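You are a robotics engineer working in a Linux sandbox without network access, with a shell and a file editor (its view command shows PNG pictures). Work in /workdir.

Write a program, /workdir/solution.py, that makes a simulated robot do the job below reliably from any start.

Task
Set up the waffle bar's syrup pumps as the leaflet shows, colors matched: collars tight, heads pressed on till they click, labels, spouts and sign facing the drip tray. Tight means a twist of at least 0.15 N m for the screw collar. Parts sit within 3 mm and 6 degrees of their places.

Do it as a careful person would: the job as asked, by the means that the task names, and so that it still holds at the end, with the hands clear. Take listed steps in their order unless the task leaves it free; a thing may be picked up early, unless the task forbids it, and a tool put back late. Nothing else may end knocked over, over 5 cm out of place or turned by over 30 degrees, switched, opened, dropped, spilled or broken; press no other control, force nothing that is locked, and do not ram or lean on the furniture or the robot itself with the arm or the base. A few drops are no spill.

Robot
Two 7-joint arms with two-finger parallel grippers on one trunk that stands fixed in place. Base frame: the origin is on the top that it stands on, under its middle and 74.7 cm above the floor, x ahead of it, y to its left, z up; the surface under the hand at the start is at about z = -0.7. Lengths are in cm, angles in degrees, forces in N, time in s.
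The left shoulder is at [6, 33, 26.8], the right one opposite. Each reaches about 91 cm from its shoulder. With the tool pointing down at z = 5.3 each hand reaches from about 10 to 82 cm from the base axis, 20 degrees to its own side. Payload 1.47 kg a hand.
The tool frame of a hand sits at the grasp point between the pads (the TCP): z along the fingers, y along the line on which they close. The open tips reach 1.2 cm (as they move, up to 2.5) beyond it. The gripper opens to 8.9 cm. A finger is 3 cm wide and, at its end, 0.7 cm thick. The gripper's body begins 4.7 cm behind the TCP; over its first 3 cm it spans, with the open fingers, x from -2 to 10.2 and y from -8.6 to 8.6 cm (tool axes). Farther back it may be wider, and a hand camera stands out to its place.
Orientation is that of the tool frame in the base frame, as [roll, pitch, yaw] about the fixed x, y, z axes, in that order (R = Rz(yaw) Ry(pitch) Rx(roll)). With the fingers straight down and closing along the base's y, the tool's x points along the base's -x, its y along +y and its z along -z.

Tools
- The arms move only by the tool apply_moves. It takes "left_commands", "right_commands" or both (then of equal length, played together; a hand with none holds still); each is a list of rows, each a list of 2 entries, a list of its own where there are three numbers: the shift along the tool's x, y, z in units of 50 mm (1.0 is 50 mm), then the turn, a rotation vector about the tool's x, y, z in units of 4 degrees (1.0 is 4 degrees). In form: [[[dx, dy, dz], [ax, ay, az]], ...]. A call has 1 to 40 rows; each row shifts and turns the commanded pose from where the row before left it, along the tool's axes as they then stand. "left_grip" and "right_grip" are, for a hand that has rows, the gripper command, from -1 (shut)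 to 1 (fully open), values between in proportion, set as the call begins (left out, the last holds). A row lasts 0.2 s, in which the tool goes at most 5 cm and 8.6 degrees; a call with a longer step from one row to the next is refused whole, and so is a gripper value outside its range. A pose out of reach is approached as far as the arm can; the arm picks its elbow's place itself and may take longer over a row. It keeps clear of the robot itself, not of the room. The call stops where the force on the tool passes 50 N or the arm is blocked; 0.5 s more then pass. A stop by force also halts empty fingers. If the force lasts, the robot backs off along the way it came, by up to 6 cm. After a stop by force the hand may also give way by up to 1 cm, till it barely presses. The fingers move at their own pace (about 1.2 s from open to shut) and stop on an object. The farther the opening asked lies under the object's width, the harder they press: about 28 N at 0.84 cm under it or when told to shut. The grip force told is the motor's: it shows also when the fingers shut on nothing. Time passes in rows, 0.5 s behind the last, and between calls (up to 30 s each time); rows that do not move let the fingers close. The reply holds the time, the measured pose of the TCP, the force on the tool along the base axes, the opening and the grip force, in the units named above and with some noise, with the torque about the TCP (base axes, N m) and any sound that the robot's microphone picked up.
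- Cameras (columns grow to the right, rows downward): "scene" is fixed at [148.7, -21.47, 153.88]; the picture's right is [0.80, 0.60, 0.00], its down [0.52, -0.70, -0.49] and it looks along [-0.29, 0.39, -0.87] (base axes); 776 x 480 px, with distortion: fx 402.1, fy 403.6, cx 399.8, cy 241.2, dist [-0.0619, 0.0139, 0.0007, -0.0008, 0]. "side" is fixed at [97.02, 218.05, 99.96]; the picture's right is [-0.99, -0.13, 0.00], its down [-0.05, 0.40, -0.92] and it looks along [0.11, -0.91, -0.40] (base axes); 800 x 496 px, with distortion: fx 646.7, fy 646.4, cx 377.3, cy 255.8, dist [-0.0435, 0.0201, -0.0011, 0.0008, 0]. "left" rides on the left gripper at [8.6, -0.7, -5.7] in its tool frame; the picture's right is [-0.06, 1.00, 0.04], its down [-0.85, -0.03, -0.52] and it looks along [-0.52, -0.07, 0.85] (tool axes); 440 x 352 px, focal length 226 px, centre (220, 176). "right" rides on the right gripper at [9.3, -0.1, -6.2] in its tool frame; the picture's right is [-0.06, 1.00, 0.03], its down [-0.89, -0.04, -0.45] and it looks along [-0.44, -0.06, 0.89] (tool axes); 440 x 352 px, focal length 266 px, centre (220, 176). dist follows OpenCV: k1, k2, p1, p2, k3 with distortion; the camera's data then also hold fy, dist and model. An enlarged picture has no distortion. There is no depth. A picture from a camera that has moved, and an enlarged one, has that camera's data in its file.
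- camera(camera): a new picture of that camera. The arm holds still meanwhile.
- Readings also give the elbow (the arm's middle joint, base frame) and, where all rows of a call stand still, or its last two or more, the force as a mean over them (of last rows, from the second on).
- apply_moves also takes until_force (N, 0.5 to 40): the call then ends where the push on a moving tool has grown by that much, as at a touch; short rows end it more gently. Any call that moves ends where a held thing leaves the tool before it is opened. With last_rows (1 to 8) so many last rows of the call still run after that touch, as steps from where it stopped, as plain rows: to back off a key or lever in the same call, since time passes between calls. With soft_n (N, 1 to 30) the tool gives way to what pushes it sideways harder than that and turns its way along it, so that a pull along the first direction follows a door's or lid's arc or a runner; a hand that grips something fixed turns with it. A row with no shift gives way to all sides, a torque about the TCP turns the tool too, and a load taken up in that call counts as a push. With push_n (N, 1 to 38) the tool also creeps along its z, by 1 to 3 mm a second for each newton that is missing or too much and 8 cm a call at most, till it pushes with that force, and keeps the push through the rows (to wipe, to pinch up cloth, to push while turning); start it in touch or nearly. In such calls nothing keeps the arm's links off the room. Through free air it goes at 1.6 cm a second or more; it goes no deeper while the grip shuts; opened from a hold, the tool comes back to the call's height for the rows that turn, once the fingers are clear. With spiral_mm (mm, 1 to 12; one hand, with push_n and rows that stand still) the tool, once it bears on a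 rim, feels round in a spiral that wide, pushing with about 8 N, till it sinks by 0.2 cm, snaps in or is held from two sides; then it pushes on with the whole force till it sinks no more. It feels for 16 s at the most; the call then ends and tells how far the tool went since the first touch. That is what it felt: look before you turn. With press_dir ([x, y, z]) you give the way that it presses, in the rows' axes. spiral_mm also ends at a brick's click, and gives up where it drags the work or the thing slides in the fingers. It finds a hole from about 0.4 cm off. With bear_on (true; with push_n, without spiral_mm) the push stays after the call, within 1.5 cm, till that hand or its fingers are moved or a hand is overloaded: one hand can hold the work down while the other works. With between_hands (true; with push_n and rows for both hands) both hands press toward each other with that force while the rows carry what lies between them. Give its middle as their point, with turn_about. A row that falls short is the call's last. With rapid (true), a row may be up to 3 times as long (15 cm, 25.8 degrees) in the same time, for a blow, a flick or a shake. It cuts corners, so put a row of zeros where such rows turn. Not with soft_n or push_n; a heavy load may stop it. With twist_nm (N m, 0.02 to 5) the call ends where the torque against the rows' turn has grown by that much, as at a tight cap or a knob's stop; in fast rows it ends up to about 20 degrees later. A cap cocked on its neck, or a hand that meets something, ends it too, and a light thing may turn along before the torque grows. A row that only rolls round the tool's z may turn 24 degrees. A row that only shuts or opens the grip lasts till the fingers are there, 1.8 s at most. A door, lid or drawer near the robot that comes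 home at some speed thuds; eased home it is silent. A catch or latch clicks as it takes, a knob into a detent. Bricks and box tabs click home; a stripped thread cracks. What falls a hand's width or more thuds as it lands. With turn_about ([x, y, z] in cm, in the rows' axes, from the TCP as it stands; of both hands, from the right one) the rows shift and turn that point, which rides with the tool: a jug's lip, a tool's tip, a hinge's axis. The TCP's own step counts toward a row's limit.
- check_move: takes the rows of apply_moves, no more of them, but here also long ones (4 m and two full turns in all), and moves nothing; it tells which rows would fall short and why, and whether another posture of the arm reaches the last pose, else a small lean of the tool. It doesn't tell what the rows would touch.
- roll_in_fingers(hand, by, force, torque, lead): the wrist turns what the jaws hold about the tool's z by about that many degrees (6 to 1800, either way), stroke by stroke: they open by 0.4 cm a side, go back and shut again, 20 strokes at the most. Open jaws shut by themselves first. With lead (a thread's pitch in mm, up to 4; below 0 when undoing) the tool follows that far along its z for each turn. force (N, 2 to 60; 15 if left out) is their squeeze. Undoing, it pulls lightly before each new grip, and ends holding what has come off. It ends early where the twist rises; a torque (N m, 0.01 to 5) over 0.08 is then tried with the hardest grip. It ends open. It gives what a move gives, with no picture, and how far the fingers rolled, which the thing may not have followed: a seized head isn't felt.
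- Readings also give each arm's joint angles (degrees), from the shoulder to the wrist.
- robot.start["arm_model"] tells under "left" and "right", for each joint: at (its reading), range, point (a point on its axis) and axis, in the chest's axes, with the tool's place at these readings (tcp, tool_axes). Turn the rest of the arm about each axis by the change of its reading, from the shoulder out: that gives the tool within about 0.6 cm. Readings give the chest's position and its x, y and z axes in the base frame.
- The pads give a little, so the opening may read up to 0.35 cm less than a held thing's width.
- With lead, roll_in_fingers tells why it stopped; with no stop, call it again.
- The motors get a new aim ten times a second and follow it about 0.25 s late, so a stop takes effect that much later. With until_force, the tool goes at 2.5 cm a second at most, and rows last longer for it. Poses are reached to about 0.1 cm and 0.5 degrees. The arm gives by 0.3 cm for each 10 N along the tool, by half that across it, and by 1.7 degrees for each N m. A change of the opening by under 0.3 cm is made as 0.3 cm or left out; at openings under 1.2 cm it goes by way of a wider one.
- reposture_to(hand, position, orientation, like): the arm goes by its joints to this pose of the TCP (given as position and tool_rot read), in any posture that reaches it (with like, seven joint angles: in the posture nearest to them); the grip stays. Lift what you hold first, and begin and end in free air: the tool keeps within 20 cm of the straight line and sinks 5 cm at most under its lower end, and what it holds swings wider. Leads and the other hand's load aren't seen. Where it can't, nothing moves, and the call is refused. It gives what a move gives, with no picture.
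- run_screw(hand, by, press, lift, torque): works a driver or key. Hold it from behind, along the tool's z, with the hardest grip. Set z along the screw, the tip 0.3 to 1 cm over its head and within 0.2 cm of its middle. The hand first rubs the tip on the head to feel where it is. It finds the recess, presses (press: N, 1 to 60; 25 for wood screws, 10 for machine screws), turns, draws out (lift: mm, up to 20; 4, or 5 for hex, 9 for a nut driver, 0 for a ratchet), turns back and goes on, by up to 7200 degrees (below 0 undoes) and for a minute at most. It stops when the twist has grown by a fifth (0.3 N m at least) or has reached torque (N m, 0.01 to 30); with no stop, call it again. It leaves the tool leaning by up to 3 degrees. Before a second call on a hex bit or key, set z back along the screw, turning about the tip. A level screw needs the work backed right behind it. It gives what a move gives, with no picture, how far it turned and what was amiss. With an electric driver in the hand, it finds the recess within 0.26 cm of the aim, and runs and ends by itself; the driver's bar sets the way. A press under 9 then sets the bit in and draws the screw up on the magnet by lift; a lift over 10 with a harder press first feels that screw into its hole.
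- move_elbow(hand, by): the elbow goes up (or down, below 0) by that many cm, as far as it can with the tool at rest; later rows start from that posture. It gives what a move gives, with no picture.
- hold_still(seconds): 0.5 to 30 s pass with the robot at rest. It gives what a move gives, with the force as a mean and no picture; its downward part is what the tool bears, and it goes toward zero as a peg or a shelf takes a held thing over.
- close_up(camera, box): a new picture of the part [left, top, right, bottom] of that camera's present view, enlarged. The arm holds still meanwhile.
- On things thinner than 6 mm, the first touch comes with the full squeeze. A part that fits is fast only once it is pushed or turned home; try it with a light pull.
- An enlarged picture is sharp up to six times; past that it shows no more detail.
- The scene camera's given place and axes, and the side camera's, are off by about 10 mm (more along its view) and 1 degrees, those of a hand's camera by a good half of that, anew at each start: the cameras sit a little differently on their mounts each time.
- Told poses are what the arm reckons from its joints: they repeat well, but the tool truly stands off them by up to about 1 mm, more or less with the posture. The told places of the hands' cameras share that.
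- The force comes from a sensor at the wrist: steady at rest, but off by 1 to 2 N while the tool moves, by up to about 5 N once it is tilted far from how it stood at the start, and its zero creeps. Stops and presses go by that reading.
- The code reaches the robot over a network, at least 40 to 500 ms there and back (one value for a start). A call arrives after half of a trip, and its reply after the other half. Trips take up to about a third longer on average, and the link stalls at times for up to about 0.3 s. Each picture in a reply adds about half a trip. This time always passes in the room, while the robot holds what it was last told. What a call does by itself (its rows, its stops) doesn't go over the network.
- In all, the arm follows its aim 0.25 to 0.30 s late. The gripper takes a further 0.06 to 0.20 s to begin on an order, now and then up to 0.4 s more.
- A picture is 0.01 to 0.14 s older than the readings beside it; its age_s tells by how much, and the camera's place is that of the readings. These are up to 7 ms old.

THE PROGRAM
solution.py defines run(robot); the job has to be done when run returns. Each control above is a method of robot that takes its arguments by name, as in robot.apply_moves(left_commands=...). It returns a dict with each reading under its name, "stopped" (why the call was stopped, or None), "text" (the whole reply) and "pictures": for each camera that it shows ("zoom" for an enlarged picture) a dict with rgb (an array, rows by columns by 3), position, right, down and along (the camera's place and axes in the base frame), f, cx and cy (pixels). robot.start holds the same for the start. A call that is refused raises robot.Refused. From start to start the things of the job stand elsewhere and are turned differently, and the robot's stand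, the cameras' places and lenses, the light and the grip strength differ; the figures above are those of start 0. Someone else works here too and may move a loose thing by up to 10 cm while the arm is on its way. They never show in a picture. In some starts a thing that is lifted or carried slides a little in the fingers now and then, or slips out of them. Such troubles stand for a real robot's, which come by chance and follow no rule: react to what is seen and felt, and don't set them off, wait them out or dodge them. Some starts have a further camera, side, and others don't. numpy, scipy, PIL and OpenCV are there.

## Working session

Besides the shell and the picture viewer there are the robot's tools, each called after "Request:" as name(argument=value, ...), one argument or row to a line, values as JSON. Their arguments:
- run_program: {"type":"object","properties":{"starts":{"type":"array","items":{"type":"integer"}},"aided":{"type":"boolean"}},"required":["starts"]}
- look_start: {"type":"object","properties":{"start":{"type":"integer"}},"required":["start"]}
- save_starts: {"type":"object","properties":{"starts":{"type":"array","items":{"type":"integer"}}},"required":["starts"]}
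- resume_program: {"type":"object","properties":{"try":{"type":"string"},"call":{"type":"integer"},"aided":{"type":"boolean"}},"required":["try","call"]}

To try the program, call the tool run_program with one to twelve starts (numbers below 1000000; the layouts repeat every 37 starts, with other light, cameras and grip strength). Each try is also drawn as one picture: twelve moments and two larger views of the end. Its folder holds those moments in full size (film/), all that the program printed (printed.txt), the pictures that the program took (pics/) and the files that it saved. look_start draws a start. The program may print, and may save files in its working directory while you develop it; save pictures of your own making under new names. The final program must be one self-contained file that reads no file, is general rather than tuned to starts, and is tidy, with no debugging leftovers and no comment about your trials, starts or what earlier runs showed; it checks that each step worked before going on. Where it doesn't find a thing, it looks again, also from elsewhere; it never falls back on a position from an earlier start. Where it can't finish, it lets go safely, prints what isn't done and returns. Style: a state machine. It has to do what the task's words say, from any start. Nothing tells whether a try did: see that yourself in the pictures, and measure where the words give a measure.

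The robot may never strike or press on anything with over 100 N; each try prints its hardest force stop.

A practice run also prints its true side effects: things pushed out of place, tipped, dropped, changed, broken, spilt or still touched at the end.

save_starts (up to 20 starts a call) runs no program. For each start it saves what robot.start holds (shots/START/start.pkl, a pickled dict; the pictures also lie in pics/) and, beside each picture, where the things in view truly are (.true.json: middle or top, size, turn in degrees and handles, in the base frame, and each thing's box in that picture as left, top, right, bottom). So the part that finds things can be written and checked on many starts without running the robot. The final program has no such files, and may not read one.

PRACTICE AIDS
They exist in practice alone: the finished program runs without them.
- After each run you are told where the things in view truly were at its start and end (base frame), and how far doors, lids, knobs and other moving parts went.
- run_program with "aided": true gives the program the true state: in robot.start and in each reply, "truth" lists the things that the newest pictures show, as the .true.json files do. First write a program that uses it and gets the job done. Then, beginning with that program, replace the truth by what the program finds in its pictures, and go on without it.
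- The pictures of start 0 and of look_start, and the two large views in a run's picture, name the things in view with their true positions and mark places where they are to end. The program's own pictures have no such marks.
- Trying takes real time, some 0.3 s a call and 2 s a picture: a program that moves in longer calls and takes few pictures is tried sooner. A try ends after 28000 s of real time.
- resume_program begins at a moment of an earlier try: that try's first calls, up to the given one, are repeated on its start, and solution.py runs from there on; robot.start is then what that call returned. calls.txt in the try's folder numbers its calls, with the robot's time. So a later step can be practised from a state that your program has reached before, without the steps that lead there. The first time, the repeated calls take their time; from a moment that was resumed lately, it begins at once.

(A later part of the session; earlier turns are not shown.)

```bash
cd /workdir && cat src/p5_find.py
```

```text
# ------------------------------------------------------------------ finding things

class Kind:
    """A sort of thing.

    It is told by its shape and by a paint, which it wears in patches under some breadth and between two heights.
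    Par is what it scores when in plain sight. It may lie in any of the rests, give or take the wobble.
    """

    def __init__(self, shape, paint, breadth, heights, par, rests=((0, 0, 0),), wobble=4):
        self.shape, self.paint, self.breadth, self.par, self.wobble = shape, paint, breadth, par, wobble
        spots = shape.skin[(shape.skin[:, 2] > heights[0]) & (shape.skin[:, 2] < heights[1])]
        self.spots = CHANCE.permutation(spots)[:70]
        self.rests = Rotation.from_rotvec(np.array(rests, float), degrees=True)


CHANCE = np.random.default_rng(0)
KINDS = {"caddy": Kind(CADDY, "brown", 20, (1, 4), 0.22, wobble=0),
         "leaflet": Kind(LEAFLET, "paper", 60, (1, 20), 0.3, wobble=0),
         "tray": Kind(TRAY, "steel", 10, (1, 2), 0.4, [(0, 0, 0), (0, 0, 0), (18, 0, 0)], 1),
         "grate": Kind(GRATE, "steel", 10, (1, 2), 0.34, [(0, 0, 0), (0, 0, 0), (14, 0, 0)], 1),
         "sign": Kind(SIGN, "oak", 8, (0, 11), 0.27, [(0, 0, 0), (90, 0, 0)]),
         "crock": Kind(CROCK, None, 2.5, (6.55, 7.4), 0.22, [(0, 0, 0), (90, 0, 0)]),
         "barrel": Kind(BARREL, "white", 4, (0, 8.8), 0.26, [(80, 0, 0), (84, 0, 0), (0, 0, 0)], 10),
         "collar": Kind(COLLAR, "black", 5, (0, 2), 0.38, [(0, 0, 0), (180, 0, 0), (90, 0, 0)], 8),
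         "head": Kind(HEAD, None, 4, (0.8, 3), 0.38, [(0, 0, 0), (15, 0, 0), (0, 180, 0), (0, 90, 0), (0, -90, 0)], 8)}


class Glow:
    """How well a paint stands out in space, over some views, apart from known things that wear it too."""

    def __init__(self, views, paint, size, alike):
        self.maps = [(view, view.contrast(paint, size, alike)) for view in views]

    def __call__(self, groups):
        sums = sum(sample(image, view.project(groups)[0]) for view, image in self.maps).mean(-2)
        return np.maximum(sums[..., 0], 0) / (sums[..., 1] + 1.0)

    def where_seen(self, points, things):
        sums = sum(sample(image, view.project(points[view.shows(points, things, 0.0)])[0]).sum(0) for view, image in self.maps)
        return max(sums[0], 0) / (sums[1] + 0.5 * len(points))


def outside(things, points, margin=0.0):
    """Which points lie outside all of the things."""
    clear = np.ones(len(points), bool)
    for thing in things:
        close = clear & (np.linalg.norm(points - thing.middle, axis=1) < thing.shape.radius + margin)
        if close.any():
            clear[close] = thing.shape.distance(carry(inverse(thing.pose), points[close])) > margin
    return clear


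def candidates(kind, glow, things, low, high):
    """Poses within a box, whose floor is the table, at which a kind of thing covers patches of a paint."""
    grain = max(0.6, kind.shape.radius / 10)
    grid = np.stack(np.meshgrid(*map(np.arange, low, high, (grain, grain, 1.5 * grain))), -1).reshape(-1, 3)
    heat = glow(grid[:, None]) ** 4
    warm = np.argsort(-heat)[:8000]
    grid, heat = grid[warm], heat[warm] * outside(things, grid[warm], 0.5) + 1e-12
    hull = kind.shape.corners[ConvexHull(kind.shape.corners).vertices]

    def score(turns, places):
        over = (turns[:, 2] @ hull.T).min(1) + places[:, 2] - low[2]
        spots = np.einsum("nij,kj->nki", turns, kind.spots) + places[:, None]
        return glow(spots) * ramp(over, -2.5, -0.5) * ramp(over, 8, 1.5)

    count = 4000
    rests = CHANCE.integers(len(kind.rests), size=count)
    turns = (Rotation.from_euler("z", CHANCE.uniform(0, 360, (count, 1)), degrees=True) * kind.rests[rests]).as_matrix()
    places = grid[CHANCE.choice(len(grid), count, p=heat / heat.sum())]
    places = places - np.einsum("nij,nj->ni", turns, CHANCE.choice(kind.spots, count))
    middles = places + turns @ kind.shape.middle
    seeds = []
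    for i in np.argsort(-score(turns, places))[:1000]:
        peers = [k for k in seeds if rests[k] == rests[i]]
        near = [k for k in peers if np.linalg.norm(middles[k] - middles[i]) < 1.5 + kind.shape.radius / 2]
        if len(peers) < 36 / len(kind.rests) and len(near) < 2 and all(np.trace(turns[k].T @ turns[i]) < 2.7 for k in near):
            seeds.append(i)
    turns, places, tries = turns[seeds], places[seeds], 30
    centre = kind.spots.mean(0)
    for size in np.geomspace(1, 0.15, 7):
        steps = CHANCE.normal(0, size, (len(seeds), tries, 6)) * (np.arange(tries) > 0)[:, None]
        twist = steps[..., 3:].reshape(-1, 3) * [kind.wobble, kind.wobble, 18]
        tried = Rotation.from_rotvec(twist, degrees=True).as_matrix() @ np.repeat(turns, tries, 0)
        moved = np.repeat(places + turns @ centre, tries, 0) + 1.2 * grain * steps[..., :3].reshape(-1, 3) - tried @ centre
        scores = score(tried, moved).reshape(-1, tries)
        best = scores.argmax(1) + tries * np.arange(len(seeds))
        turns, places, scores = tried[best], moved[best], scores.max(1)
    return [frame(places[i], turns[i, :, 0], turns[i, :, 2]) for i in np.argsort(-scores) if scores[i] > 0.4 * scores.max()]


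def over_floor(board, points):
    """How far points are from the board or, beside it, the table."""
    local = carry(inverse(board), points)
    return np.minimum(BOARD.distance(local), local[:, 2] + 0.8)


def search(name, colour, views, things, board, area=None, guesses=()):
    """The likely poses of a thing, from guesses or in an area of the table, with their scores, the best first."""
    kind = KINDS[name]
    alike = [thing for thing in things if thing.name in ("leaflet", "links", "hand")
             or thing.name in KINDS and (KINDS[thing.name].paint, thing.colour) == (kind.paint, colour)]
    glow = Glow(views, colour or kind.paint, kind.breadth, alike)
    poses, found = list(guesses), []
    if area is not None:
        level = board[2, 3] - 0.8
        for pose in candidates(kind, glow, things, (*area[0], level), (*area[1], level + 11)):
            lift = over_floor(board, carry(pose, kind.shape.corners)).min()
            poses.append(shift(z=-lift * (abs(lift) < 1.2)) @ pose)
    tilt = 2 * kind.wobble + 0.01
    for pose in poses:
        pose, share = fit(kind.shape, pose, views, things, max(0.8, kind.shape.radius / 7), (1, 1, 0.3, tilt, tilt, 15))
        skin = carry(pose, kind.shape.skin)
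        lift = over_floor(board, skin).min()
        afloat = ramp(abs(lift), 0.2, 0.6) * (lift < 0 or outside(things, skin, 0.3).all())
        found.append((share * np.sqrt(glow.where_seen(carry(pose, kind.spots), things)) * (1 - 0.25 * afloat) / kind.par, pose))
    return sorted(found, key=lambda each: -each[0])


def distinct(found):
    """Those of some scored poses that are not close to a better one."""
    return [(score, pose) for k, (score, pose) in enumerate(found) if all(gap(pose, better)[0] > 3 for _, better in found[:k])]


def wears(paint, pose, patch, views, things):
    """How much of a patch that faces a thing's -y has this paint; None where no view shows it."""
    points, values = carry(pose, patch), []
    for view in views:
        if angle(-pose[:3, 1], view.pose[:3, 3] - points.mean(0)) < 72:
            values += list(paint_match(paint, view.colours(points[view.shows(points, things)])))
    return np.mean(values) if len(values) > len(patch) / 3 else None


MARKS = {"crock": (box(np.linspace(-1.9, 1.9, 6), [-2.7], np.linspace(3.1, 6.0, 6)), (0, 90, 180, 270)),
         "sign": (box(np.linspace(-2.2, 2.2, 7), [-0.42], np.linspace(6.0, 9.4, 7)), (0, 180))}


def marked_way(part, views, things):
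    """A part's pose with its label or face where the views show it; None if they leave that open."""
    patch, spins = MARKS[part.name]
    poses = [part.pose @ turn(spin * Z) for spin in spins]
    if part.name == "sign":
        poses += [pose @ shift(z=10) @ turn(180 * Y) for pose in poses]
    shares = [wears(part.colour or "black", pose, patch, views, things) for pose in poses]
    scores = np.array([0.17 if share is None else share for share in shares])
    second, first = np.argsort(scores)[-2:]
    return poses[first] if scores[first] > scores[second] + 0.1 else None
```

```bash
cd /workdir && cat src/p6_move.py src/p7_plan.py
```

```text
# ------------------------------------------------------------------ moving

OPEN, CRUISE = 8.9, 11.5
PICTURE = np.array([440, 352])
STILL = [[0, 0, 0], [0, 0, 0]]
RISES = (0, 4, 9, 15, 22)


class Obstacles:
    """The table, the board and the things to keep clear of."""

    def __init__(self, board, things):
        self.board, self.things = board, things
        self.cloud = np.vstack([carry(thing.pose, thing.shape.skin) for thing in things])
        self.tree = cKDTree(self.cloud)

    def room(self, shape, pose, most=2.0):
        """How far a shape stays from the things."""
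        corners = carry(pose, shape.corners)
        near = self.cloud[((self.cloud > corners.min(0) - most) & (self.cloud < corners.max(0) + most)).all(1)]
        return shape.distance(carry(inverse(pose), near)).min(initial=most)

    def headroom(self, shape, pose):
        """How far a shape stays from the board and the table."""
        return over_floor(self.board, carry(pose, shape.corners)).min()

    def link_room(self, spines):
        """How far arms stay from everything; each is given by a chain of points along its links."""
        beads = np.stack([spines[:, k] * (1 - share) + spines[:, k + 1] * share
                          for k in range(3) for share in (0.25, 0.5, 0.75, 1)][1:])
        apart = np.minimum(self.tree.query(beads, distance_upper_bound=15)[0], beads[..., 2] - self.board[2, 3])
        return apart.min(0) - LINK_RADIUS


def why_stopped(reply):
    return reply.get("stopped") or next((key for key in reply if "out of reach" in key), None)


class Arm:
    """One arm with its gripper and camera; both arms share the readings."""

    def __init__(self, robot, side, readings):
        self.robot, self.side, self.readings = robot, side, readings
        self.chain = Chain(readings["arm_model"][side], readings["chest position"], readings["chest axes"])
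        self.shoulder, self.aim = self.chain.points[0], self.pose
        self.outward = np.sign(self.shoulder[1])
        picture = readings["pictures"][side]
        self.mount = inverse(self.pose) @ frame(picture["position"], picture["right"], picture["along"])
        self.focus, self.lens = picture["f"], Lens()
        self.held, self.hold, self.held_width, self.heard = None, None, 0.0, ""

    def reading(self, name):
        return np.array(self.readings[f"{self.side}_{name}"])

    @property
    def pose(self):
        T = shift(*self.reading("position"))
        T[:3, :3] = Rotation.from_euler("xyz", self.reading("tool_rot"), degrees=True).as_matrix()
        return T

    @property
    def width(self):
        return float(self.reading("gripper_width"))

    def body(self):
        """The links and the gripper, as things."""
        spine = self.chain.forward(self.reading("joint angles")[None])[1][0, SPINE]
        links = Shape([("vague", rod(a, b, LINK_RADIUS)) for a, b in zip(spine, spine[1:])], [spine], grain=2.5)
        return [Thing("links", links, np.eye(4)), Thing("hand", hand(self.width), self.pose)]

    def call(self, control, aim=None, **arguments):
        """Calls the robot, keeping its readings, its commanded pose and its sounds; what is held has to stay held."""
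        reply = getattr(self.robot, control)(**arguments)
        self.readings.update(reply)
        self.aim = self.pose if aim is None or why_stopped(reply) else aim
        self.heard += str(reply.get("heard") or "")
        if self.held:
            self.held.pose = self.pose @ self.hold
            if "left the tool" in str(why_stopped(reply)) or self.width < max(self.held_width - 1.1, self.held_width * 0.4):
                self.held = None
                raise Trouble("the part slipped out of the fingers")
        return reply

    def rows(self, rows, aim=None, **options):
        return why_stopped(self.call("apply_moves", aim, **{f"{self.side}_commands": rows}, **options))

    def line(self, goal, step=2.0, **options):
        """Moves straight to a pose in rows of about this step; gives why it was stopped, if it was."""
        length, swing = gap(self.aim, goal)
        poses = [blend(self.aim, goal, share) for share in np.linspace(0, 1, int(max(length / step, swing / 6)) + 2)]
        for first in range(0, len(poses) - 1, 40):
            leg = poses[first:first + 41]
            rows = [[list((inverse(a) @ b)[:3, 3] / 5), list(turn_between(a, b) / 4)] for a, b in zip(leg, leg[1:])]
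            stopped = self.rows(rows, leg[-1], **options)
            if stopped:
                return stopped
        return None

    def swing(self, goal, joints):
        """Moves to a pose by the joints; gives why it was stopped, if it was."""
        return why_stopped(self.call("reposture_to", goal, hand=self.side, position=list(goal[:3, 3]), like=list(joints),
                                     orientation=list(Rotation.from_matrix(goal[:3, :3]).as_euler("xyz", degrees=True))))

    def grip(self, width):
        self.rows([STILL], self.aim, **{f"{self.side}_grip": float(np.clip(2 * width / OPEN - 1, -1, 1))})

    def bodies(self, pose):
        return [(hand(self.width), pose)] + ([(self.held.shape, pose @ self.hold)] if self.held else [])

    def room(self, obstacles, pose):
        """How far the gripper and what it holds would stay from the things."""
        return min(obstacles.room(*body) for body in self.bodies(pose))

    def height(self, obstacles, pose):
        """How far the gripper and what it holds would stay over the board."""
        return min(carry(at, shape.corners)[:, 2].min() for shape, at in self.bodies(pose)) - obstacles.board[2, 3]

    def can_swing(self, obstacles, start, end):
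        """Whether the joints can go straight from one posture to another, high over all that may lie about."""
        poses, points, _ = self.chain.forward(np.linspace(start, end, int(np.abs((end - start) * [3, 3, 2, 3, 2, 2, 1]).max() / 10) + 2))
        return (obstacles.link_room(points[:, SPINE]).min() > 0
                and all(self.height(obstacles, pose) > CRUISE - 1.2 for pose in poses)
                and all(self.room(obstacles, pose) > 1.2 for pose in poses))

    def routes(self, goal, obstacles):
        """Ways to a pose, the shortest first: the poses and postures to swing through between rising and sinking."""
        ends = [shift(z=max(CRUISE - self.height(obstacles, pose), 0) + rise) @ pose for pose in (self.aim, goal) for rise in RISES]
        bends = [shift(x, y * self.outward, 36) @ turn(spin * Z) @ DOWN for x, y in ((48, 30), (54, 5)) for spin in (180, 90, -90)]
        poses, count = ends + bends, len(RISES)
        joints, reached, _ = self.chain.solve(poses)
        joints[:count, 6] += 360 * np.round((self.reading("joint angles")[6] - joints[:count, 6]) / 360)
        if not reached[0]:
            joints[0], reached[0] = self.reading("joint angles"), True
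        usable = [k for k, pose in enumerate(poses) if reached[k] and self.room(obstacles, pose) > 1.2]
        pairs = sorted(((a, b) for a in usable for b in usable if a < count <= b < 2 * count), key=sum)
        free = functools.lru_cache(maxsize=None)(lambda a, b: self.can_swing(obstacles, joints[a], joints[b]))
        for way in pairs + [(a, bend, b) for a, b in pairs for bend in usable if bend >= 2 * count]:
            if all(map(free, way, way[1:])):
                yield [(poses[k], joints[k]) for k in way]

    def travel(self, goal, obstacles):
        """Goes to a pose: straight up, over by the joints, and gently down."""
        for (top, _), *swings in itertools.islice(self.routes(goal, obstacles), 3):
            stopped = gap(top, self.aim)[0] > 0.3 and self.line(top)
            try:
                for pose, joints in swings:
                    stopped = stopped or self.swing(pose, joints)
            except self.robot.Refused:
                continue
            stopped = stopped or gap(goal, self.aim)[0] > 0.01 and self.line(goal, 0.5, until_force=10)
            if stopped:
                raise Trouble(f"the {self.side} arm did not get there: {stopped}")
            return
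        raise NoWay(f"the {self.side} arm has no free way")

    def facing(self, eye):
        """The tool's pose that puts the camera at this pose."""
        return eye @ inverse(self.mount)

    def shoot(self, points=None):
        """A view from the hand's camera, enlarged on these points."""
        low, high = np.zeros(2), PICTURE
        if points is not None:
            seen = carry(inverse(self.pose @ self.mount @ self.lens.offset), points)
            pixels = np.clip(PICTURE / 2 + self.focus * seen[:, :2] / np.maximum(seen[:, 2:], 1), 0, PICTURE)
            half = PICTURE / 2 * max(np.max(np.ptp(pixels, axis=0) / PICTURE), 0.25)
            middle = np.clip((pixels.min(0) + pixels.max(0)) / 2, half, PICTURE - half)
            low, high = middle - half, middle + half
        picture = self.call("close_up", self.aim, camera=self.side, box=[round(float(v), 2) for v in (*low, *high)])["pictures"]["zoom"]
        return View(picture, self.lens, self.mount, self.width)


# ------------------------------------------------------------------ planning

class Grasp:
    """A way to hold a part: the tool's pose in the part's frame, the width between the pads, and how poor a hold it is."""

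    def __init__(self, pose, width, cost):
        self.pose, self.width, self.cost = pose, width, cost


def pinches(tips, width, tilt=0, cost=0.0, spins=(0, 180), about=np.eye(4)):
    """Grasps that close along y with the fingertips at a point, come from above tilted toward x, and are spun about z."""
    tool = shift(*tips) @ turn(tilt * Y) @ DOWN @ shift(z=-reach_of_tips(width))
    return [Grasp(turn(spin * Z) @ about @ tool @ turn(flip * Z), width, cost) for spin in spins for flip in (0, 180)]


def tilted_pinches(middle, width, depths, tilts, spins, about=np.eye(4)):
    """Pinches round a point at several tilts and depths; the deep ones along the part's axis are the best."""
    return [grasp for tilt in tilts for k, depth in enumerate(depths)
            for grasp in pinches(middle - depth * turn(tilt * Y)[:3, 2], width, tilt,
                                 min(abs(tilt), 180 - abs(tilt)) / 15 + 0.7 * k, spins, about)]


ALL_ROUND = range(0, 360, 15)
ACROSS = turn(90 * Z)
GRASPS = {
    "tray": [g for x in (0, 1, -1, 2, -2, 3.5, -3.5) for g in pinches((x, 2.56, 0.95), 0.29, cost=abs(x))],
    "grate": [g for x in (0, 1, -1, 2, -2, 3, -3, 4.5, -4.5) for g in pinches((x, 0, 0.7), 5.4, cost=abs(x) / 2, spins=[0])],
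    "crock": tilted_pinches(5.4 * Z, 5.4, (1.0, 0.3), (0, 15, 30, 45, 60), (0, 90, 180, 270)),
    "barrel": [g for tilt in (0, 20, 35, 45, 55, 65, 75) for k, x in enumerate((-0.4, -0.2, 0.0) if tilt else [0])
               for g in pinches((x, 0, 7.1 + 1.35 * np.sin(np.radians(tilt))), 1.4, tilt, 0.8 * k, ALL_ROUND)],
    "collar": tilted_pinches(0.8 * Z, 3.73, (0.45, 0.2), (0, 20, 45, 70), ALL_ROUND),
    "head": tilted_pinches(1.95 * Z, 2.78, (1.0, 0.5), (0, 20, -20, 45, -45, 70), [0], ACROSS)
            + [g for side in (20, -20) for g in pinches(0.95 * Z, 2.78, cost=1.5, spins=[90 + side])],
    "sign": tilted_pinches(8.5 * Z, 0.8, (1.8, 0.8), (0, 20, 45), (0, 180))
            + tilted_pinches(7.5 * Z, 5.6, (-0.3, -0.8, -1.1), (45, 60), (0, 180), ACROSS),
}
PASSES = {
    "tray": [g for x in (5, -5, 7, -7) for g in pinches((x, 0, 0.4), 5.4, cost=abs(x), spins=[0]) + pinches((x, 0, 1.2), 5.4, 180, abs(x), [0])],
    "grate": [g for x in (3, -3, 6, -6) for g in pinches((x, 0, 0.4), 5.4, cost=abs(x), spins=[0]) + pinches((x, 0, 1.1), 5.4, 180, abs(x), [0])],
    "crock": tilted_pinches(1.8 * Z, 5.4, (1.0, 0.3), (90, 120, 150, 180), (0, 90, 180, 270)),
    "barrel": tilted_pinches(4.6 * Z, 1.6, (0.5, 0.2), (90, 110, 135), ALL_ROUND),
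    "collar": tilted_pinches(0.8 * Z, 3.73, (0.4, 0.1), (90, 110, 135, 160, 180), ALL_ROUND),
    "head": tilted_pinches(0.6 * Z, 1.85, (0.5, 0.1), (160, 180), ALL_ROUND)
            + tilted_pinches(-0.2 * Z, 1.85, (0.6, 0.3), (90, 115, 140), ALL_ROUND),
}
MEETING = shift(48, 0, 40)
NOTHING = (np.inf, None, None)


def cheaper(one, other):
    return other if other[0] < one[0] else one


def strain(arm, poses, obstacles):
    """How awkward these tool poses are for an arm: endless where it can't take them."""
    joints, reached, spines = arm.chain.solve(poses)
    room = obstacles.link_room(spines)
    lean = angle(np.array(poses)[:, :3, 2], -Z)
    cost = ((lean / 45) ** 2 + 2 * ramp(np.abs(joints[:, 6]), 140, 170) + 2 * ramp(joints[:, 3], 55, 36)
            + 2 * ramp(joints[:, 3], 160, 175) + 3 * ramp(room, 4, 0) + 2 * ramp(np.abs(joints[:, 4]), 70, 140))
    return np.where(reached & (room > 0) & (np.abs(joints[:, 6]) < 168) & (np.abs(joints[:, 5]) > 12), cost, np.inf)


def strain_up_to(rise, arm, poses, obstacles):
    """The worse strain of these poses and of those so far over them."""
    return strain(arm, poses + [shift(z=rise) @ pose for pose in poses], obstacles).reshape(2, -1).max(0)


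def squeeze(obstacles, pose, width, way):
    """How tight a fit it is all along the way to open round something of this width, and how wide to open."""
    best = (np.inf, width + 1)
    if obstacles.headroom(hand(width), pose) > 0.15:
        for play, cost in ((2.2, 0.0), (1.4, 0.4), (0.7, 1.5)):
            if cost < best[0]:
                room = min([obstacles.room(hand(width), pose)] + [obstacles.room(hand(width + play), step @ pose) for step in way])
                best = min(best, (cost + 3 * ramp(room, 0.6, 0.0) if room > 0 else np.inf, width + play))
    return best


def back_along(pose):
    return [shift(*-distance * pose[:3, 2]) for distance in (0, 1.5, 3.5)]


def plan_place(arm, hold, width, place, obstacles):
    """The cost, the part's spin and the opening of the best way to set a held part at its place."""
    fitting, best = place.fitting, NOTHING
    tools = [place.seat @ shift(z=fitting.drop) @ turn(spin * Z) @ inverse(hold) for spin in fitting.spins]
    if angle(tools[0][:3, 2], -Z) < 88:
        costs = strain_up_to(fitting.entry + 6, arm, tools, obstacles)
        for i in np.argsort(costs):
            if costs[i] < best[0]:
                tight, opening = squeeze(obstacles, tools[i], width, back_along(tools[i]))
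                best = cheaper(best, (costs[i] + tight, fitting.spins[i], opening))
    return best


def plan_meeting(giver, taker, hold, width, place, obstacles):
    """The cost, the part's pose and the taker's grasp of a way to hand a part over so that it can be set at its place."""
    givers = Obstacles(np.eye(4), [Thing("hand", hand(width + play, whole), inverse(hold)) for play, whole in ((0, False), (1.2, True))])
    takes = (take for take in sorted(GRASPS[place.name], key=lambda grasp: grasp.cost)
             if angle(take.pose[:3, 2], hold[2, :3]) > 80
             and all(givers.room(hand(take.width + play), take.pose) > 0.2 for play in (0, 1.4)))
    turns = [turn(yaw * Z) @ frame((0, 0, 0), X, taker.outward * Y) @ turn((spin + 7) * Z) for yaw in (-25, 0, 25) for spin in range(0, 360, 30)]
    for take in itertools.islice(takes, 4):
        rest = take.cost + plan_place(taker, inverse(take.pose), take.width, place, obstacles)[0]
        if rest < np.inf:
            poses = [MEETING @ each @ inverse(frame(take.pose[:3, 3], hold[1, :3] + 0.1 * hold[0, :3], hold[2, :3] - take.pose[:3, 2])) for each in turns]
            costs = (strain(giver, [pose @ inverse(hold) for pose in poses], obstacles)
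                     + strain(taker, [pose @ take.pose for pose in poses], obstacles))
            if costs.min() < np.inf:
                return rest + costs.min() / 10, poses[costs.argmin()], take
    return NOTHING


def plan_pick(arm, part, grasps, obstacles, failed, then):
    """The cost, the grasp and the opening of the best way to pick up a part, unlike the tool poses that failed.

    then(grasp) tells what the rest costs.
    """
    grasps = [grasp for grasp in grasps if angle((part.pose @ grasp.pose)[:3, 2], -Z) < 66
              and obstacles.headroom(hand(grasp.width), part.pose @ grasp.pose) > 0.15]
    tools, picks, best = [part.pose @ grasp.pose for grasp in grasps], [], NOTHING
    if not grasps:
        return best
    costs = strain_up_to(CRUISE, arm, tools, obstacles)
    costs += [grasp.cost + abs(angle(tool[:3, 1], Z) - 90) / 15 for grasp, tool in zip(grasps, tools)]
    costs += [3 * sum(gap(tool, miss)[0] < 1 and abs(tool[:3, 1] @ miss[:3, 1]) > 0.9 for miss in failed) for tool in tools]
    for i in np.argsort(costs)[:np.isfinite(costs).sum()]:
        if len(picks) < 24:
            tight, opening = squeeze(obstacles, tools[i], grasps[i].width, back_along(tools[i]) + [shift(z=2), shift(z=5)])
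            picks += [(costs[i] + tight, grasps[i], opening)] * bool(tight < np.inf)
    for cost, grasp, opening in sorted(picks, key=lambda pick: pick[0]):
        if cost < best[0]:
            best = cheaper(best, (cost + then(grasp), grasp, opening))
    return best


def eye_at(target, bearing, height, distance):
    """A camera that looks at a target along a bearing, from so many degrees above it."""
    return shift(*target) @ turn(bearing * Z) @ turn((height - 90) * Y) @ frame(distance * Z, Y, -Z)


def plan_looks(arm, points, distance, obstacles, screens, earlier, front):
    """Tool poses from which the camera sees these points past the screens, and from another side than in the earlier views."""
    target = (points.min(0) + points.max(0)) / 2
    eyes = [eye_at(target, bearing, height, distance + more)
            for bearing in range(0, 360, 20) for height in (42, 54, 66, 80) for more in (0, 3, 9)]
    tools = [arm.facing(eye) for eye in eyes]
    places = np.array(eyes)[:, :3, 3] - target
    costs = 0.5 * strain(arm, tools, obstacles) + np.linalg.norm(places, axis=1) / 7 + 1.5 * ramp(angle(places, Z), 45, 10)
    costs += [gap(arm.aim, tool)[1] / 150 for tool in tools]
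    costs += sum(5 * ramp(angle(places, view.pose[:3, 3] - target), 65, 0) for view in earlier)
    if front is not None:
        costs += angle(places, front) / 12
    best = [(np.inf, None)] * 4
    for i in np.argsort(costs):
        if costs[i] < best[-1][0] and arm.height(obstacles, tools[i]) > CRUISE and arm.room(obstacles, tools[i]) > 1.9:
            hidden = 1 - in_sight(points, eyes[i][:3, 3], screens, 0.0).mean()
            best = sorted(best + [(costs[i] + 6 * hidden, tools[i])], key=lambda way: way[0])[:-1]
    return [tool for _, tool in best if tool is not None]
```

```bash
cd /workdir && sed -n 1,330p src/p8_job.py
```

```text
# ------------------------------------------------------------------ the workplace

class Fitting:
    """How a part goes home.

    Its seat is so high over the board. It may touch from the entry above that, is in once it is no higher than snug,
    may be let drop by a little, and may be turned by any of the spins.
    """

    def __init__(self, height, entry, snug, drop=0.0, spins=(0,)):
        self.height, self.entry, self.snug, self.drop, self.spins = height, entry, snug, drop, spins


FITTINGS = {"tray": Fitting(0.7, 0.7, 0.42, drop=0.3, spins=(0, 180)),
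            "grate": Fitting(1.9, 0.6, 0.52, drop=0.45, spins=(0, 180)),
            "crock": Fitting(1.2, 2.6, 0.6),
            "barrel": Fitting(3.6, 6.6, 0.6, spins=ALL_ROUND),
            "collar": Fitting(9.3, 4.5, 1.0, spins=ALL_ROUND),
            "head": Fitting(12.35, 1.45, 1.15),
            "sign": Fitting(1.8, 2.0, 0.6)}
STOCK = [("sign", None, 1), ("grate", None, 1), ("tray", None, 1),
         *((name, colour, 1) for name in ("head", "crock") for colour in COLOURS), ("collar", None, 3), ("barrel", None, 3)]
TABLE = np.array([(18, -66), (82, 70)])
SURVEY = [(38, 46, 42, -8, 80), (48, 22, 32, -90, 60), (70, 6, 30, 180, 55), (60, 14, 42, 180, 85),
          (58, 42, 42, 180, 80), (46, 42, 42, 180, 80), (40, -2, 32, 0, 72), (38, 22, 42, 8, 80)]
SURE, LIKELY, POSSIBLE = 0.8, 0.62, 0.3
TRIES, TWIST = 7, 0.25


class Place:
    """Where in the caddy one part has to end, and the place that it sits on."""

    def __init__(self, name, caddy, spot, colour=None, base=None):
        self.name, self.caddy, self.base, self.fitting = name, caddy, base, FITTINGS[name]
        self.title, self.colour = f"{colour} pump's {name}" if colour else name, None if KINDS[name].paint else colour
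        self.spot = shift(*spot, self.fitting.height)
        self.part, self.secured, self.done, self.tries, self.failed = None, False, False, 0, []

    @property
    def seat(self):
        seat = self.caddy.pose @ self.spot
        if self.base and self.base.done:
            seat[:2, 3] = carry(self.base.part.pose, self.base.part.shape.corners[:, 2].max() * Z)[:2]
        return seat

    def misfit(self):
        """How far the part is off this place: sideways, up or down, and turned."""
        shape, pose, seat = self.part.shape, self.part.pose, self.seat
        turned = angle(pose[:3, 2], Z)
        if self.fitting.spins is not ALL_ROUND:
            turned = min(gap(seat @ turn(spin * Z), pose)[1] for spin in self.fitting.spins)
        return (np.linalg.norm((self.part.middle - carry(seat, shape.middle))[:2]),
                np.abs(carry(pose, shape.corners) - carry(seat, shape.corners))[:, 2].max(), turned)

    def holds(self, proud=0.35):
        """Whether the part sits here, no higher than this."""
        return bool(np.all(np.array(self.misfit()) < (0.45, proud, 5.5)))


def surroundings(thing, margin):
    """Points that enclose a thing with a margin."""
    corners = carry(thing.pose, thing.shape.corners)
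    return np.vstack([corners + margin * way for way in (X, -X, Y, -Y)])


def sprinkle(thing):
    """A few points all over a thing."""
    return carry(thing.pose, thing.shape.skin[::len(thing.shape.skin) // 50])


class Workplace:
    """The arms and what is known to stand on the table, with the means to get about and to look."""

    def __init__(self, robot):
        readings = dict(robot.start)
        self.robot, self.arms = robot, [Arm(robot, side, readings) for side in ("right", "left")]
        self.arm, self.board, self.caddy = self.arms[0], shift(42, 0, 0) @ turn(90 * Z), None
        self.things, self.ghosts, self.places, self.views = [], [], [], []

    def other(self, arm):
        return self.arms[arm is self.arms[0]]

    def besides(self, *left_out, arms=True):
        """The known things but for these, the arms' pedestals, and the other arm."""
        return ([thing for thing in self.things if thing not in left_out] + (self.other(self.arm).body() if arms else [])
                + [Thing("pedestal", PEDESTAL, shift(*arm.shoulder)) for arm in self.arms])

    def obstacles(self, *left_out, arms=True):
        return Obstacles(self.board, self.besides(self.arm.held, *left_out, arms=arms))

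    def travel(self, *poses):
        """Goes to the first of these poses that there is a way to."""
        for pose in poses:
            with contextlib.suppress(NoWay):
                return self.arm.travel(pose, self.obstacles())
        raise NoWay(f"the {self.arm.side} arm has no free way")

    def park(self):
        rests = [shift(36, 58 * self.arm.outward, z) @ turn(spin * Z) @ DOWN for z in (30, 40) for spin in (-90, 90)]
        if min(gap(self.arm.aim, rest)[0] for rest in rests) > 3:
            self.travel(*sorted(rests, key=lambda rest: sum(gap(self.arm.aim, rest))))

    def use(self, arm):
        """Goes on with this arm, with the other one out of its way."""
        self.arm = self.other(arm)
        self.park()
        self.arm = arm

    def nearer(self, point):
        return self.arms[int(point[1] > -4 * self.arm.outward)]

    def look(self, points, framed, distance, earlier=(), front=None, subject=None):
        """A view of some points from a new side, enlarged to what is framed."""
        if not self.arm.held and self.arm.width < OPEN - 0.5:
            self.arm.line(shift(z=max(CRUISE - self.arm.height(self.obstacles(), self.arm.aim), 0)) @ self.arm.aim)
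            self.arm.grip(OPEN)
        self.travel(*plan_looks(self.arm, points, distance, self.obstacles(), self.besides(subject, self.arm.held), earlier, front))
        return self.arm.shoot(framed)

    def look_at(self, thing, earlier, front=None):
        return self.look(sprinkle(thing), surroundings(thing, 4), 19 + 0.6 * thing.shape.radius, earlier, front, thing)

    def look_round(self, spot):
        """Three wide views of the table round a spot."""
        views = []
        while len(views) < 3:
            views.append(self.look(box((-8, 0, 8), (-8, 0, 8), [self.board[2, 3] + 2]) + [*spot, 0], None, 27, views))
        return views

    def tour(self, offset):
        """Views of the whole table, from both hands."""
        views = []
        for arm in self.arms:
            self.use(arm)
            for x, y, z, bearing, height in SURVEY:
                with contextlib.suppress(NoWay):
                    self.travel(arm.facing(eye_at((x, (y + offset) * arm.outward, z), (bearing + 2 * offset) * arm.outward, height, 0)))
                    if arm.width < OPEN - 0.5:
                        arm.grip(OPEN)
                    views.append(arm.shoot())
        return views

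    def calibrate(self, views):
        """Finds the caddy, and sets the cameras' places right by it and their colours by the board."""
        lenses, best = [arm.lens for arm in self.arms], NOTHING
        for lens in lenses:
            lens.reset()
        for _, pose in distinct(search("caddy", None, views, [], self.board, TABLE))[:4]:
            for lens in lenses:
                lens.reset()
            for reach in (3, 1.5, 1, 0.5):
                pose, share = fit(CADDY, pose, views, reach=reach, slack=(3, 3, 2, 0.01, 0.01, 5), lenses=lenses)
            best = cheaper(best, (1 - share, pose, [lens.offset for lens in lenses]))
        if best[0] > 0.58:
            raise Trouble("the caddy was not found")
        self.board, self.caddy = best[1], Thing("caddy", CADDY, best[1])
        self.things = [self.caddy, Thing("holders", HOLDERS, self.board)]
        wood = carry(self.board, box(range(-37, 43, 2), range(-27, 5, 2), [0]))
        for lens, offset in zip(lenses, best[2]):
            lens.offset = offset
            colours = np.vstack([view.colours(wood[view.shows(wood, self.things)]) for view in views if view.lens is lens])
            lens.cast = np.float32(np.median(colours, 0) - np.log([225, 200, 150]))

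    def lacking(self):
        """The sorts of parts of which some are not known, and how many."""
        known = [(thing.name, thing.colour) for thing in self.things]
        return [(name, colour, count - known.count((name, colour))) for name, colour, count in STOCK
                if known.count((name, colour)) < count]

    def note(self, name, colour, count, views, area, guesses=(), least=POSSIBLE):
        """Adds the likeliest things of a sort in these views to the known ones."""
        found = [(score * 0.6 ** sum(np.linalg.norm(ghost.middle - thing.middle) < 2.5 for ghost in self.ghosts if ghost.name == name), thing)
                 for score, pose in search(name, colour, views, self.things, self.board, area, guesses)
                 for thing in [Thing(name, KINDS[name].shape, pose, colour, score < SURE)]]
        for score, thing in sorted(found, key=lambda each: -each[0]):
            alike = [known for known in self.things if known.name == name]
            if count and score > least and outside(alike, sprinkle(thing), 0.3).mean() > 0.75:
                self.things.append(thing)
                count -= 1

    def note_lacking(self, views, area):
        """Adds the parts that are lacking, as far as these views show them in their holders or in the area."""
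        racks = {"barrel": [self.board @ shift(*tube) @ shift(z=0.3) for tube in TUBES], "sign": [self.board @ shift(*STAND)]}
        for least in (SURE, SURE, POSSIBLE):
            for name, colour, count in self.lacking():
                self.note(name, colour, count, views, area, racks.get(name, ()), least)

    def refine(self, part, views):
        """Fits a part to these views; one that nearly stands upright does so."""
        others, corners = self.besides(part), part.shape.corners
        pose, _ = fit(part.shape, part.pose, views, others, 0.4)
        upright = frame((0, 0, 0), pose[:3, 0], Z)
        upright = placed(upright, carry(pose, part.shape.middle) - carry(upright, part.shape.middle))
        if part.shape.stray(pose, upright) < 0.14 + part.shape.radius / 120:
            pose, _ = fit(part.shape, upright, views, others, 0.3, (1, 1, 1, 0.01, 0.01, 15))
            lift = over_floor(self.board, carry(pose, corners)).min()
            pose = shift(z=-lift * (abs(lift) < 0.3)) @ pose
        part.pose = pose

    def examine(self, part, least):
        """Looks closely at a part from several sides; one that isn't there is forgotten."""
        self.use(self.nearer(part.middle))
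        for _ in range(2):
            self.views = views = []
            while len(views) < 3:
                views.append(self.look_at(part, views))
            spot, reach = part.middle, part.shape.radius + 1
            score, pose = search(part.name, part.colour, views, self.besides(part), self.board,
                                 [spot[:2] - reach, spot[:2] + reach], [part.pose])[0]
            if score < least:
                break
            part.pose, part.doubtful = pose, False
            if np.linalg.norm(part.middle - spot) < 2.5:
                self.refine(part, views)
                return True
        self.things.remove(part)
        self.ghosts.append(part)
        return False

    def follow_caddy(self, views, area=None):
        """Keeps track of the caddy, which may slide, and of what sits in it."""
        caddy, others = self.caddy, self.besides(self.caddy)
        if sum(len(view.outline(CADDY, caddy.pose, others)) for view in views) < 60:
            return
        poses = [caddy.pose] if area is None else [pose for _, pose in distinct(search("caddy", None, views, others, self.board, area, [caddy.pose]))[:4]]
        pose, share = max((fit(CADDY, shift(z=self.board[2, 3] - pose[2, 3]) @ pose, views, others, 0.8, (1, 1, 0.001, 0.01, 0.01, 3))
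                           for pose in poses), key=lambda each: each[1])
        if share < 0.25:
            raise Trouble("the caddy is not where it was")
        if np.any(np.array(gap(pose, caddy.pose)) > (0.18, 0.8)):
            move = pose @ inverse(caddy.pose)
            for thing in [caddy] + [place.part for place in self.places if place.done]:
                thing.pose = move @ thing.pose

    def review_hold(self):
        """Looks whether the part has slid in the fingers, and how."""
        arm, part = self.arm, self.arm.held
        view = arm.shoot(surroundings(part, 1.5))
        tool, tips = view.fingers.pose, shift(z=reach_of_tips(arm.width) - 0.6)
        _, unmoved = fit(part.shape, tool @ arm.hold, [view], (), 0.2, (0.02, 0.02, 0.02, 0.2, 0.3, 0.3), tool)
        slides = [tips @ shift(x, 0, z) @ turn(tilt * Y) @ inverse(tips) for x in (0, -0.6, 0.6) for z in (0, 0.5) for tilt in (0, -10, 10)]
        pose, share = max((fit(part.shape, tool @ slide @ arm.hold, [view], (), 0.6, (0.2, 0.02, 0.2, 0.2, 4, 2), tool) for slide in slides),
                          key=lambda each: each[1])
        slid = share > 1.15 * unmoved + 0.03 and part.shape.stray(pose, tool @ arm.hold) > 0.15
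        if slid:
            part.pose, arm.hold = pose, inverse(tool) @ pose
        return slid


# ------------------------------------------------------------------ the job

class Job(Workplace):
    """The state machine: each state is a method that gives the next one."""

    def __init__(self, robot):
        super().__init__(robot)
        self.place, self.grasp, self.opening, self.lie, self.goal = None, None, OPEN, None, None
        self.setbacks = self.tours = self.inspections = 0

    def run(self):
        state = self.survey
        while state:
            try:
                state = state()
            except (Trouble, self.robot.Refused, ValueError, LookupError) as trouble:
                print(f"{self.place.title if self.place else 'survey'}: {trouble}")
                self.setbacks += 1
                if self.place:
                    self.place.tries += 1
                state = None if state == self.finish else self.finish if self.setbacks > 45 else self.recover
        missing = [place.title for place in self.places if not place.done] if self.places else ["everything"]
        print(f"Not done: {', '.join(missing)}." if missing else "The syrup pumps are set up.")

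    def next_tour(self):
        self.tours += 1
        return self.tour((9, 0, 5, -6)[self.tours % 4])

    def survey(self):
        """Finds the caddy, the leaflet behind it and the parts."""
        views = self.next_tour()
        self.calibrate(views)
        behind = [self.board @ shift(x, y, -0.8) @ turn(spin * Z) for x in range(-10, 11, 4) for y in (17, 20, 23, 26) for spin in (-6, 0, 6)]
        self.note("leaflet", None, 1, views, None, behind)
        self.note("sign", None, 1, views, None, [self.board @ shift(*STAND)])
        self.note_lacking(views, TABLE)
        return self.read_labels

    def read_labels(self):
        """Reads which colour belongs in which pocket, and lists the places in the leaflet's order."""
        caddy, views, lead = self.caddy, [], 0.0
        patches = [box(x + np.linspace(-2.6, 2.6, 12), [-4.02], (2.1, 2.5, 2.9)) for x in POCKETS]
        points = carry(caddy.pose, np.vstack(patches))
        while lead < 0.2:
            if len(views) > 3:
                raise Trouble("the caddy's labels can't be read")
            views.append(self.look(points, points, 24, views, -caddy.pose[:3, 1]))
            shares = [{colour: wears(colour, caddy.pose, patch, views, self.besides(caddy)) or 0 for colour in COLOURS} for patch in patches]
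            *_, (second, _), (first, order) = sorted((sum(share[colour] for share, colour in zip(shares, order)), order)
                                                     for order in itertools.permutations(COLOURS))
            lead = first - second
        tray = Place("tray", caddy, RECESS)
        self.places, row = [tray, Place("grate", caddy, RECESS, None, tray)], [None] * 3
        for name in ("crock", "barrel", "collar", "head"):
            row = [Place(name, caddy, (x, 0), colour, base) for x, colour, base in zip(POCKETS, order, row)]
            self.places += row
        self.places.append(Place("sign", caddy, SLOT))
        return self.take_stock

    def take_stock(self):
        """Looks closely at the doubtful parts, and for the lacking ones, since they may be in the way."""
        for part in sorted(self.things, key=lambda thing: -thing.middle[1]):
            if part.doubtful and part.name in FITTINGS:
                part.doubtful = False
                self.examine(part, LIKELY)
        return self.seek if self.lacking() and self.tours < 3 else self.choose

    def seek(self):
        """Looks over the whole table again for the lacking parts."""
        self.note_lacking(self.next_tour(), TABLE)
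        return self.take_stock

    def choose(self):
        """Takes the next place of the leaflet's present step, and a part for it."""
        waiting = [place for place in self.places if not place.done]
        if not waiting:
            return self.inspect if self.inspections < 2 else self.finish
        self.place = place = min((each for each in waiting if each.name == waiting[0].name), key=lambda each: each.tries // 3)
        if place.tries > TRIES + 1:
```

```bash
cd /workdir && sed -n 331,600p src/p8_job.py
```

```text
            return self.finish
        taken = [each.part for each in self.places]
        loose = [thing for thing in self.things if (thing.name, thing.colour) == (place.name, place.colour) and thing not in taken]
        place.part = place.part or max(loose, key=lambda thing: thing.middle[2], default=None)
        place.tries += not place.part
        return self.locate if place.part else self.seek

    def locate(self):
        """Sees exactly how the part lies."""
        place, part = self.place, self.place.part
        if not self.examine(part, LIKELY * 0.9 ** place.tries):
            return self.trace
        while part.name in MARKS:
            pose = marked_way(part, self.views, self.besides(part))
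            if pose is not None:
                part.pose = pose
                break
            if len(self.views) > 5:
                raise Trouble("the part's front can't be seen")
            self.views.append(self.look_at(part, self.views))
        if part.name in ("collar", "head") and place.holds(place.fitting.snug) and not (place.secured and place.holds()):
            return self.tighten if part.name == "collar" else self.press
        place.done = place.holds()
        return self.choose if place.done else self.plan

    def trace(self):
        """Looks for a part round where it last was."""
        place, spot = self.place, np.clip(self.place.part.middle[:2], *TABLE)
        place.part, place.secured = None, False
        self.note(place.name, place.colour, 1, self.look_round(spot), np.clip([spot - 16, spot + 16], *TABLE))
        raise Trouble("the part is not where it was")

    def plan(self):
        """Chooses the arm and the grasp: one that can set the part in, or else one that can hand it to the other arm."""
        place, part = self.place, self.place.part
        if place.fitting.spins is ALL_ROUND:
            part.pose = frame(part.pose[:3, 3], Z + 0.01 * X, part.pose[:3, 2])
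        obstacles = self.obstacles(part, arms=False)
        for direct, arm in itertools.product((True, False), (self.arm, self.other(self.arm))):
            onward = functools.partial(plan_place, arm) if direct else functools.partial(plan_meeting, arm, self.other(arm))
            cost, self.grasp, self.opening = plan_pick(arm, part, GRASPS[part.name] + PASSES.get(part.name, []) * (not direct), obstacles,
                                                       place.failed, lambda grasp: onward(inverse(grasp.pose), grasp.width, place, obstacles)[0])
            if cost < np.inf:
                self.use(arm)
                return self.pick
        self.opening = OPEN
        raise Trouble("there is no way to grasp the part")

    def pick(self):
        """Makes sure that the part is still there, grasps it and lifts it."""
        arm, part, grasp = self.arm, self.place.part, self.grasp
        hover = grasp.pose @ shift(z=min(carry(inverse(grasp.pose), part.shape.corners)[:, 2].min(), 0) - 4)
        arm.grip(max(self.opening, 5))
        self.place.failed.append(part.pose @ grasp.pose)
        self.travel(part.pose @ hover)
        view, others = arm.shoot(surroundings(part, 2)), self.besides(part)
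        pose, share = fit(part.shape, part.pose, [view], others, 0.6, (0.5, 0.5, 0.03, 0.5, 0.5, 3))
        _, before = fit(part.shape, part.pose, self.views, others, 0.2)
        if share < 0.62 * 0.85 ** self.place.tries * before or gap(pose, part.pose)[0] > 0.5:
            self.place.failed.pop()
            raise Trouble("the part is not where it was")
        if view.lens is self.views[0].lens:
            self.refine(part, self.views + [view])
        else:
            part.pose = pose
        self.lie, self.place.secured = part.pose, False
        self.seize(hover)
        self.place.failed.pop()
        if arm.line(shift(z=3.5) @ arm.aim, 0.5, until_force=20):
            arm.line(shift(z=-gap(arm.pose, self.lie @ grasp.pose)[0]) @ arm.aim, 0.5, until_force=20)
            self.let_go()
            raise Trouble("the part is caught")
        return self.carry_over

    def seize(self, hover):
        """Moves in on the part from a pose beside it and shuts the fingers on it."""
        arm, part, grasp = self.arm, self.place.part, self.grasp
        goal = part.pose @ grasp.pose
        arm.grip(self.opening)
        arm.line(part.pose @ hover)
        if arm.line(goal, 0.3, until_force=5):
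            if gap(arm.pose, goal)[0] > 0.3:
                raise Trouble("the fingers met something")
            arm.line(arm.aim @ shift(z=-0.15))
        arm.grip(0)
        if abs(arm.width - grasp.width) > min(0.3, 0.6 * grasp.width):
            raise Trouble("the fingers did not get the part")
        arm.held, arm.held_width = part, arm.width
        arm.hold = shift(*(inverse(arm.pose) @ goal)[:3, 3] * (1, 0, 1)) @ inverse(grasp.pose)

    def carry_over(self):
        """Brings the part over its place and lines it up by the hand's camera."""
        arm, place, self.arm.heard = self.arm, self.place, ""
        self.review_hold()
        for _ in range(4):
            cost, spin, opening = plan_place(arm, arm.hold, arm.held_width, place, self.obstacles())
            if cost == np.inf:
                return self.hand_over
            over = turn(spin * Z) @ shift(z=place.fitting.entry + 1.5)
            self.travel(place.seat @ over @ inverse(arm.hold))
            self.follow_caddy([arm.shoot()])
            if not self.review_hold():
                break
        self.goal, self.opening = place.seat @ turn(spin * Z), opening
        arm.line(shift(z=place.fitting.entry + 0.7) @ self.goal @ inverse(arm.hold), 0.3, until_force=5)
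        return self.insert

    def hand_over(self):
        """Passes the part to the other hand, which takes it so that it can be set in."""
        giver, taker, part = self.arm, self.other(self.arm), self.place.part
        cost, pose, self.grasp = plan_meeting(giver, taker, giver.hold, giver.held_width, self.place, self.obstacles(arms=False))
        if cost == np.inf:
            return self.put_down
        self.travel(pose @ inverse(giver.hold))
        self.review_hold()
        self.arm, self.opening, hover = taker, self.grasp.width + 1.4, self.grasp.pose @ shift(z=-7)
        taker.grip(OPEN)
        self.travel(part.pose @ hover)
        view = taker.shoot(surroundings(part, 2))
        part.pose, share = fit(part.shape, part.pose, [view], self.besides(part), 0.6, (0.2, 0.2, 0.05, 0.3, 0.3, 2), taker.pose)
        giver.rows([STILL], giver.aim)
        self.seize(hover)
        giver.held, self.lie = None, self.place.seat
        giver.grip(giver.width + 1.2)
        giver.line(giver.aim @ shift(z=-8), 1.0)
        self.use(taker)
        return self.carry_over

    def put_down(self):
        """Lays the held part on a free spot of the board, to be grasped anew."""
        arm, obstacles = self.arm, self.obstacles()
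        tool, self.opening = self.lie @ inverse(arm.hold), arm.held_width + 1.2
        self.place.tries += 1
        spots = carry(self.board, box(range(-32, 40, 3), range(-22, 3, 3), [tool[2, 3] - self.board[2, 3] + 1 - arm.height(obstacles, tool)]))
        tools = [placed(tool, spot) for spot in spots]
        costs = strain(arm, tools, obstacles) + [gap(each, tool)[0] / 20 + 9 * ramp(arm.room(obstacles, each), 2, 1) for each in tools]
        self.travel(*(tools[i] for i in np.argsort(costs)[:5]))
        self.set_free()
        return self.choose

    def set_free(self):
        """Lowers the held part until it bears, and lets go."""
        self.arm.line(shift(z=-0.6 - self.arm.height(self.obstacles(), self.arm.aim)) @ self.arm.aim, 0.2, until_force=4)
        self.let_go()

    def let_go(self):
        """Opens the fingers and draws them back."""
        arm = self.arm
        arm.held = None
        arm.grip(max(self.opening, arm.width + 0.6))
        arm.line(arm.aim @ shift(z=-5), 1.0)

    def above_seat(self):
        return self.arm.held.pose[2, 3] - self.goal[2, 3]

    def insert(self):
        """Lowers the part into its place, feeling for the opening where it lands on the rim."""
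        arm, place = self.arm, self.place
        arm.line(shift(z=-0.5) @ self.goal @ inverse(arm.hold), 0.12, until_force=4)
        if self.above_seat() > place.fitting.snug:
            arm.rows([STILL] * 4, push_n=10, spiral_mm=4, press_dir=list(-arm.pose[2, :3]))
        if self.above_seat() > place.fitting.snug:
            raise Trouble("the part does not go in")
        pose = place.part.pose
        if place.name == "head":
            arm.line(shift(z=-1.6) @ arm.aim, 0.05, until_force=18)
        self.let_go()
        place.part.pose = placed(self.goal, (*pose[:2, 3], self.goal[2, 3]))
        return {"collar": self.tighten, "head": self.press}.get(place.name, self.check)

    def over_pump(self, tips, width):
        """The easiest pose with the tool straight down on the part's axis and its fingertips so high over the seat."""
        spot = shift(*self.place.part.pose[:2, 3], self.place.seat[2, 3] + tips + reach_of_tips(width))
        tools = [spot @ turn(spin * Z) @ DOWN for spin in ALL_ROUND]
        return tools[np.argmin(strain(self.arm, tools, self.obstacles()) + [gap(tool, self.arm.aim)[1] / 90 for tool in tools])]

    def tighten(self):
        """Screws the collar down until the twist rises; one that came tight too soon is undone first."""
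        arm, place = self.arm, self.place
        tool, self.opening = self.over_pump(0.95, 3.73), 5.5
        arm.grip(self.opening)
        self.travel(shift(z=5) @ tool)
        if arm.line(tool, 0.4, until_force=5):
            raise Trouble("the fingers met something")
        for by in [-360] * place.secured + [540] * 3:
            reply = arm.call("roll_in_fingers", hand=arm.side, by=by, force=15, torque=TWIST if by > 0 else 3 * TWIST, lead=3 * np.sign(by))
            place.secured = by > 0 and "rose to the torque" in str(why_stopped(reply))
            if place.secured:
                break
        self.let_go()
        if not place.secured:
            raise Trouble("the collar does not come tight")
        return self.check

    def press(self):
        """Presses on the head with the shut fingertips until it clicks."""
        arm, place = self.arm, self.place
        if "snap" not in arm.heard:
            tool = self.over_pump(2.3, 0)
            arm.grip(0)
            self.travel(shift(z=3) @ tool)
            arm.line(tool, 0.15, until_force=4)
            for step, force in ((0.05, 30), (0.05, 40), (0.1, 40)):
                if "snap" not in arm.heard:
                    arm.line(shift(z=-1.9) @ arm.aim, step, until_force=force)
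            arm.line(shift(z=5) @ tool, 1.0)
        place.secured, arm.heard = "snap" in arm.heard or place.tries > 1, ""
        if not place.secured:
            raise Trouble("the head does not click")
        return self.check

    def check(self):
        """Looks whether the part sits at its place."""
        place, part, views, wide = self.place, self.place.part, [], []
        while len(views) < 2:
            views.append(self.look_at(part, views, None if views else -self.caddy.pose[:3, 1]))
            wide.append(self.arm.shoot())
        self.follow_caddy(wide)
        others = self.besides(part)
        score, part.pose = search(part.name, part.colour, views, others, self.board, None, [part.pose, placed(part.pose, place.seat[:3, 3])])[0]
        self.refine(part, views)
        marked = marked_way(part, views, others) if part.name in MARKS else None
        if score < POSSIBLE or not place.holds() or marked is not None and gap(marked, part.pose)[1] > 45:
            raise Trouble("the part does not sit right")
        place.done = True
        return self.choose

    def inspect(self):
        """Looks once more whether all parts still sit at their places."""
        self.inspections += 1
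        points, views = np.vstack([sprinkle(place.part)[::10] for place in self.places]), []
        for side in (-1, 0, 1):
            views.append(self.look(points, points, 28, views, self.caddy.pose[:3, :3] @ (side, -1, 1)))
        self.follow_caddy(views)
        for place in self.places:
            pose, share = fit(place.part.shape, place.part.pose, views, self.besides(place.part), 0.6, (0.2, 0.2, 0.2, 1, 1, 5))
            hidden = place.name in ("tray", "barrel")
            place.done = hidden or share > 0.15 and place.part.shape.stray(pose, place.part.pose) < 0.5
        return self.finish if all(place.done for place in self.places) else self.choose

    def recover(self):
        """Gets clear after a setback."""
        if not self.places:
            return self.survey if self.setbacks < 4 else self.finish
        arm = self.arm
        if not arm.held and arm.room(self.obstacles(), arm.pose) < 1.2:
            self.let_go()
        if self.other(arm).held:
            self.use(self.other(arm))
            return self.put_down
        if not arm.held:
            return self.choose
        spot = self.caddy.middle[:2]
        if self.place.tries % 2 and self.place.tries < TRIES:
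            self.follow_caddy(self.look_round(spot), np.clip([spot - 26, spot + 26], *TABLE))
            return self.carry_over
        return self.put_down

    def finish(self):
        """Lets go of what is held and takes both hands out of the way."""
        for self.arm in (self.arm, self.other(self.arm)):
            if self.arm.held:
                self.set_free()
            self.park()


def run(robot):
    Job(robot).run()
```

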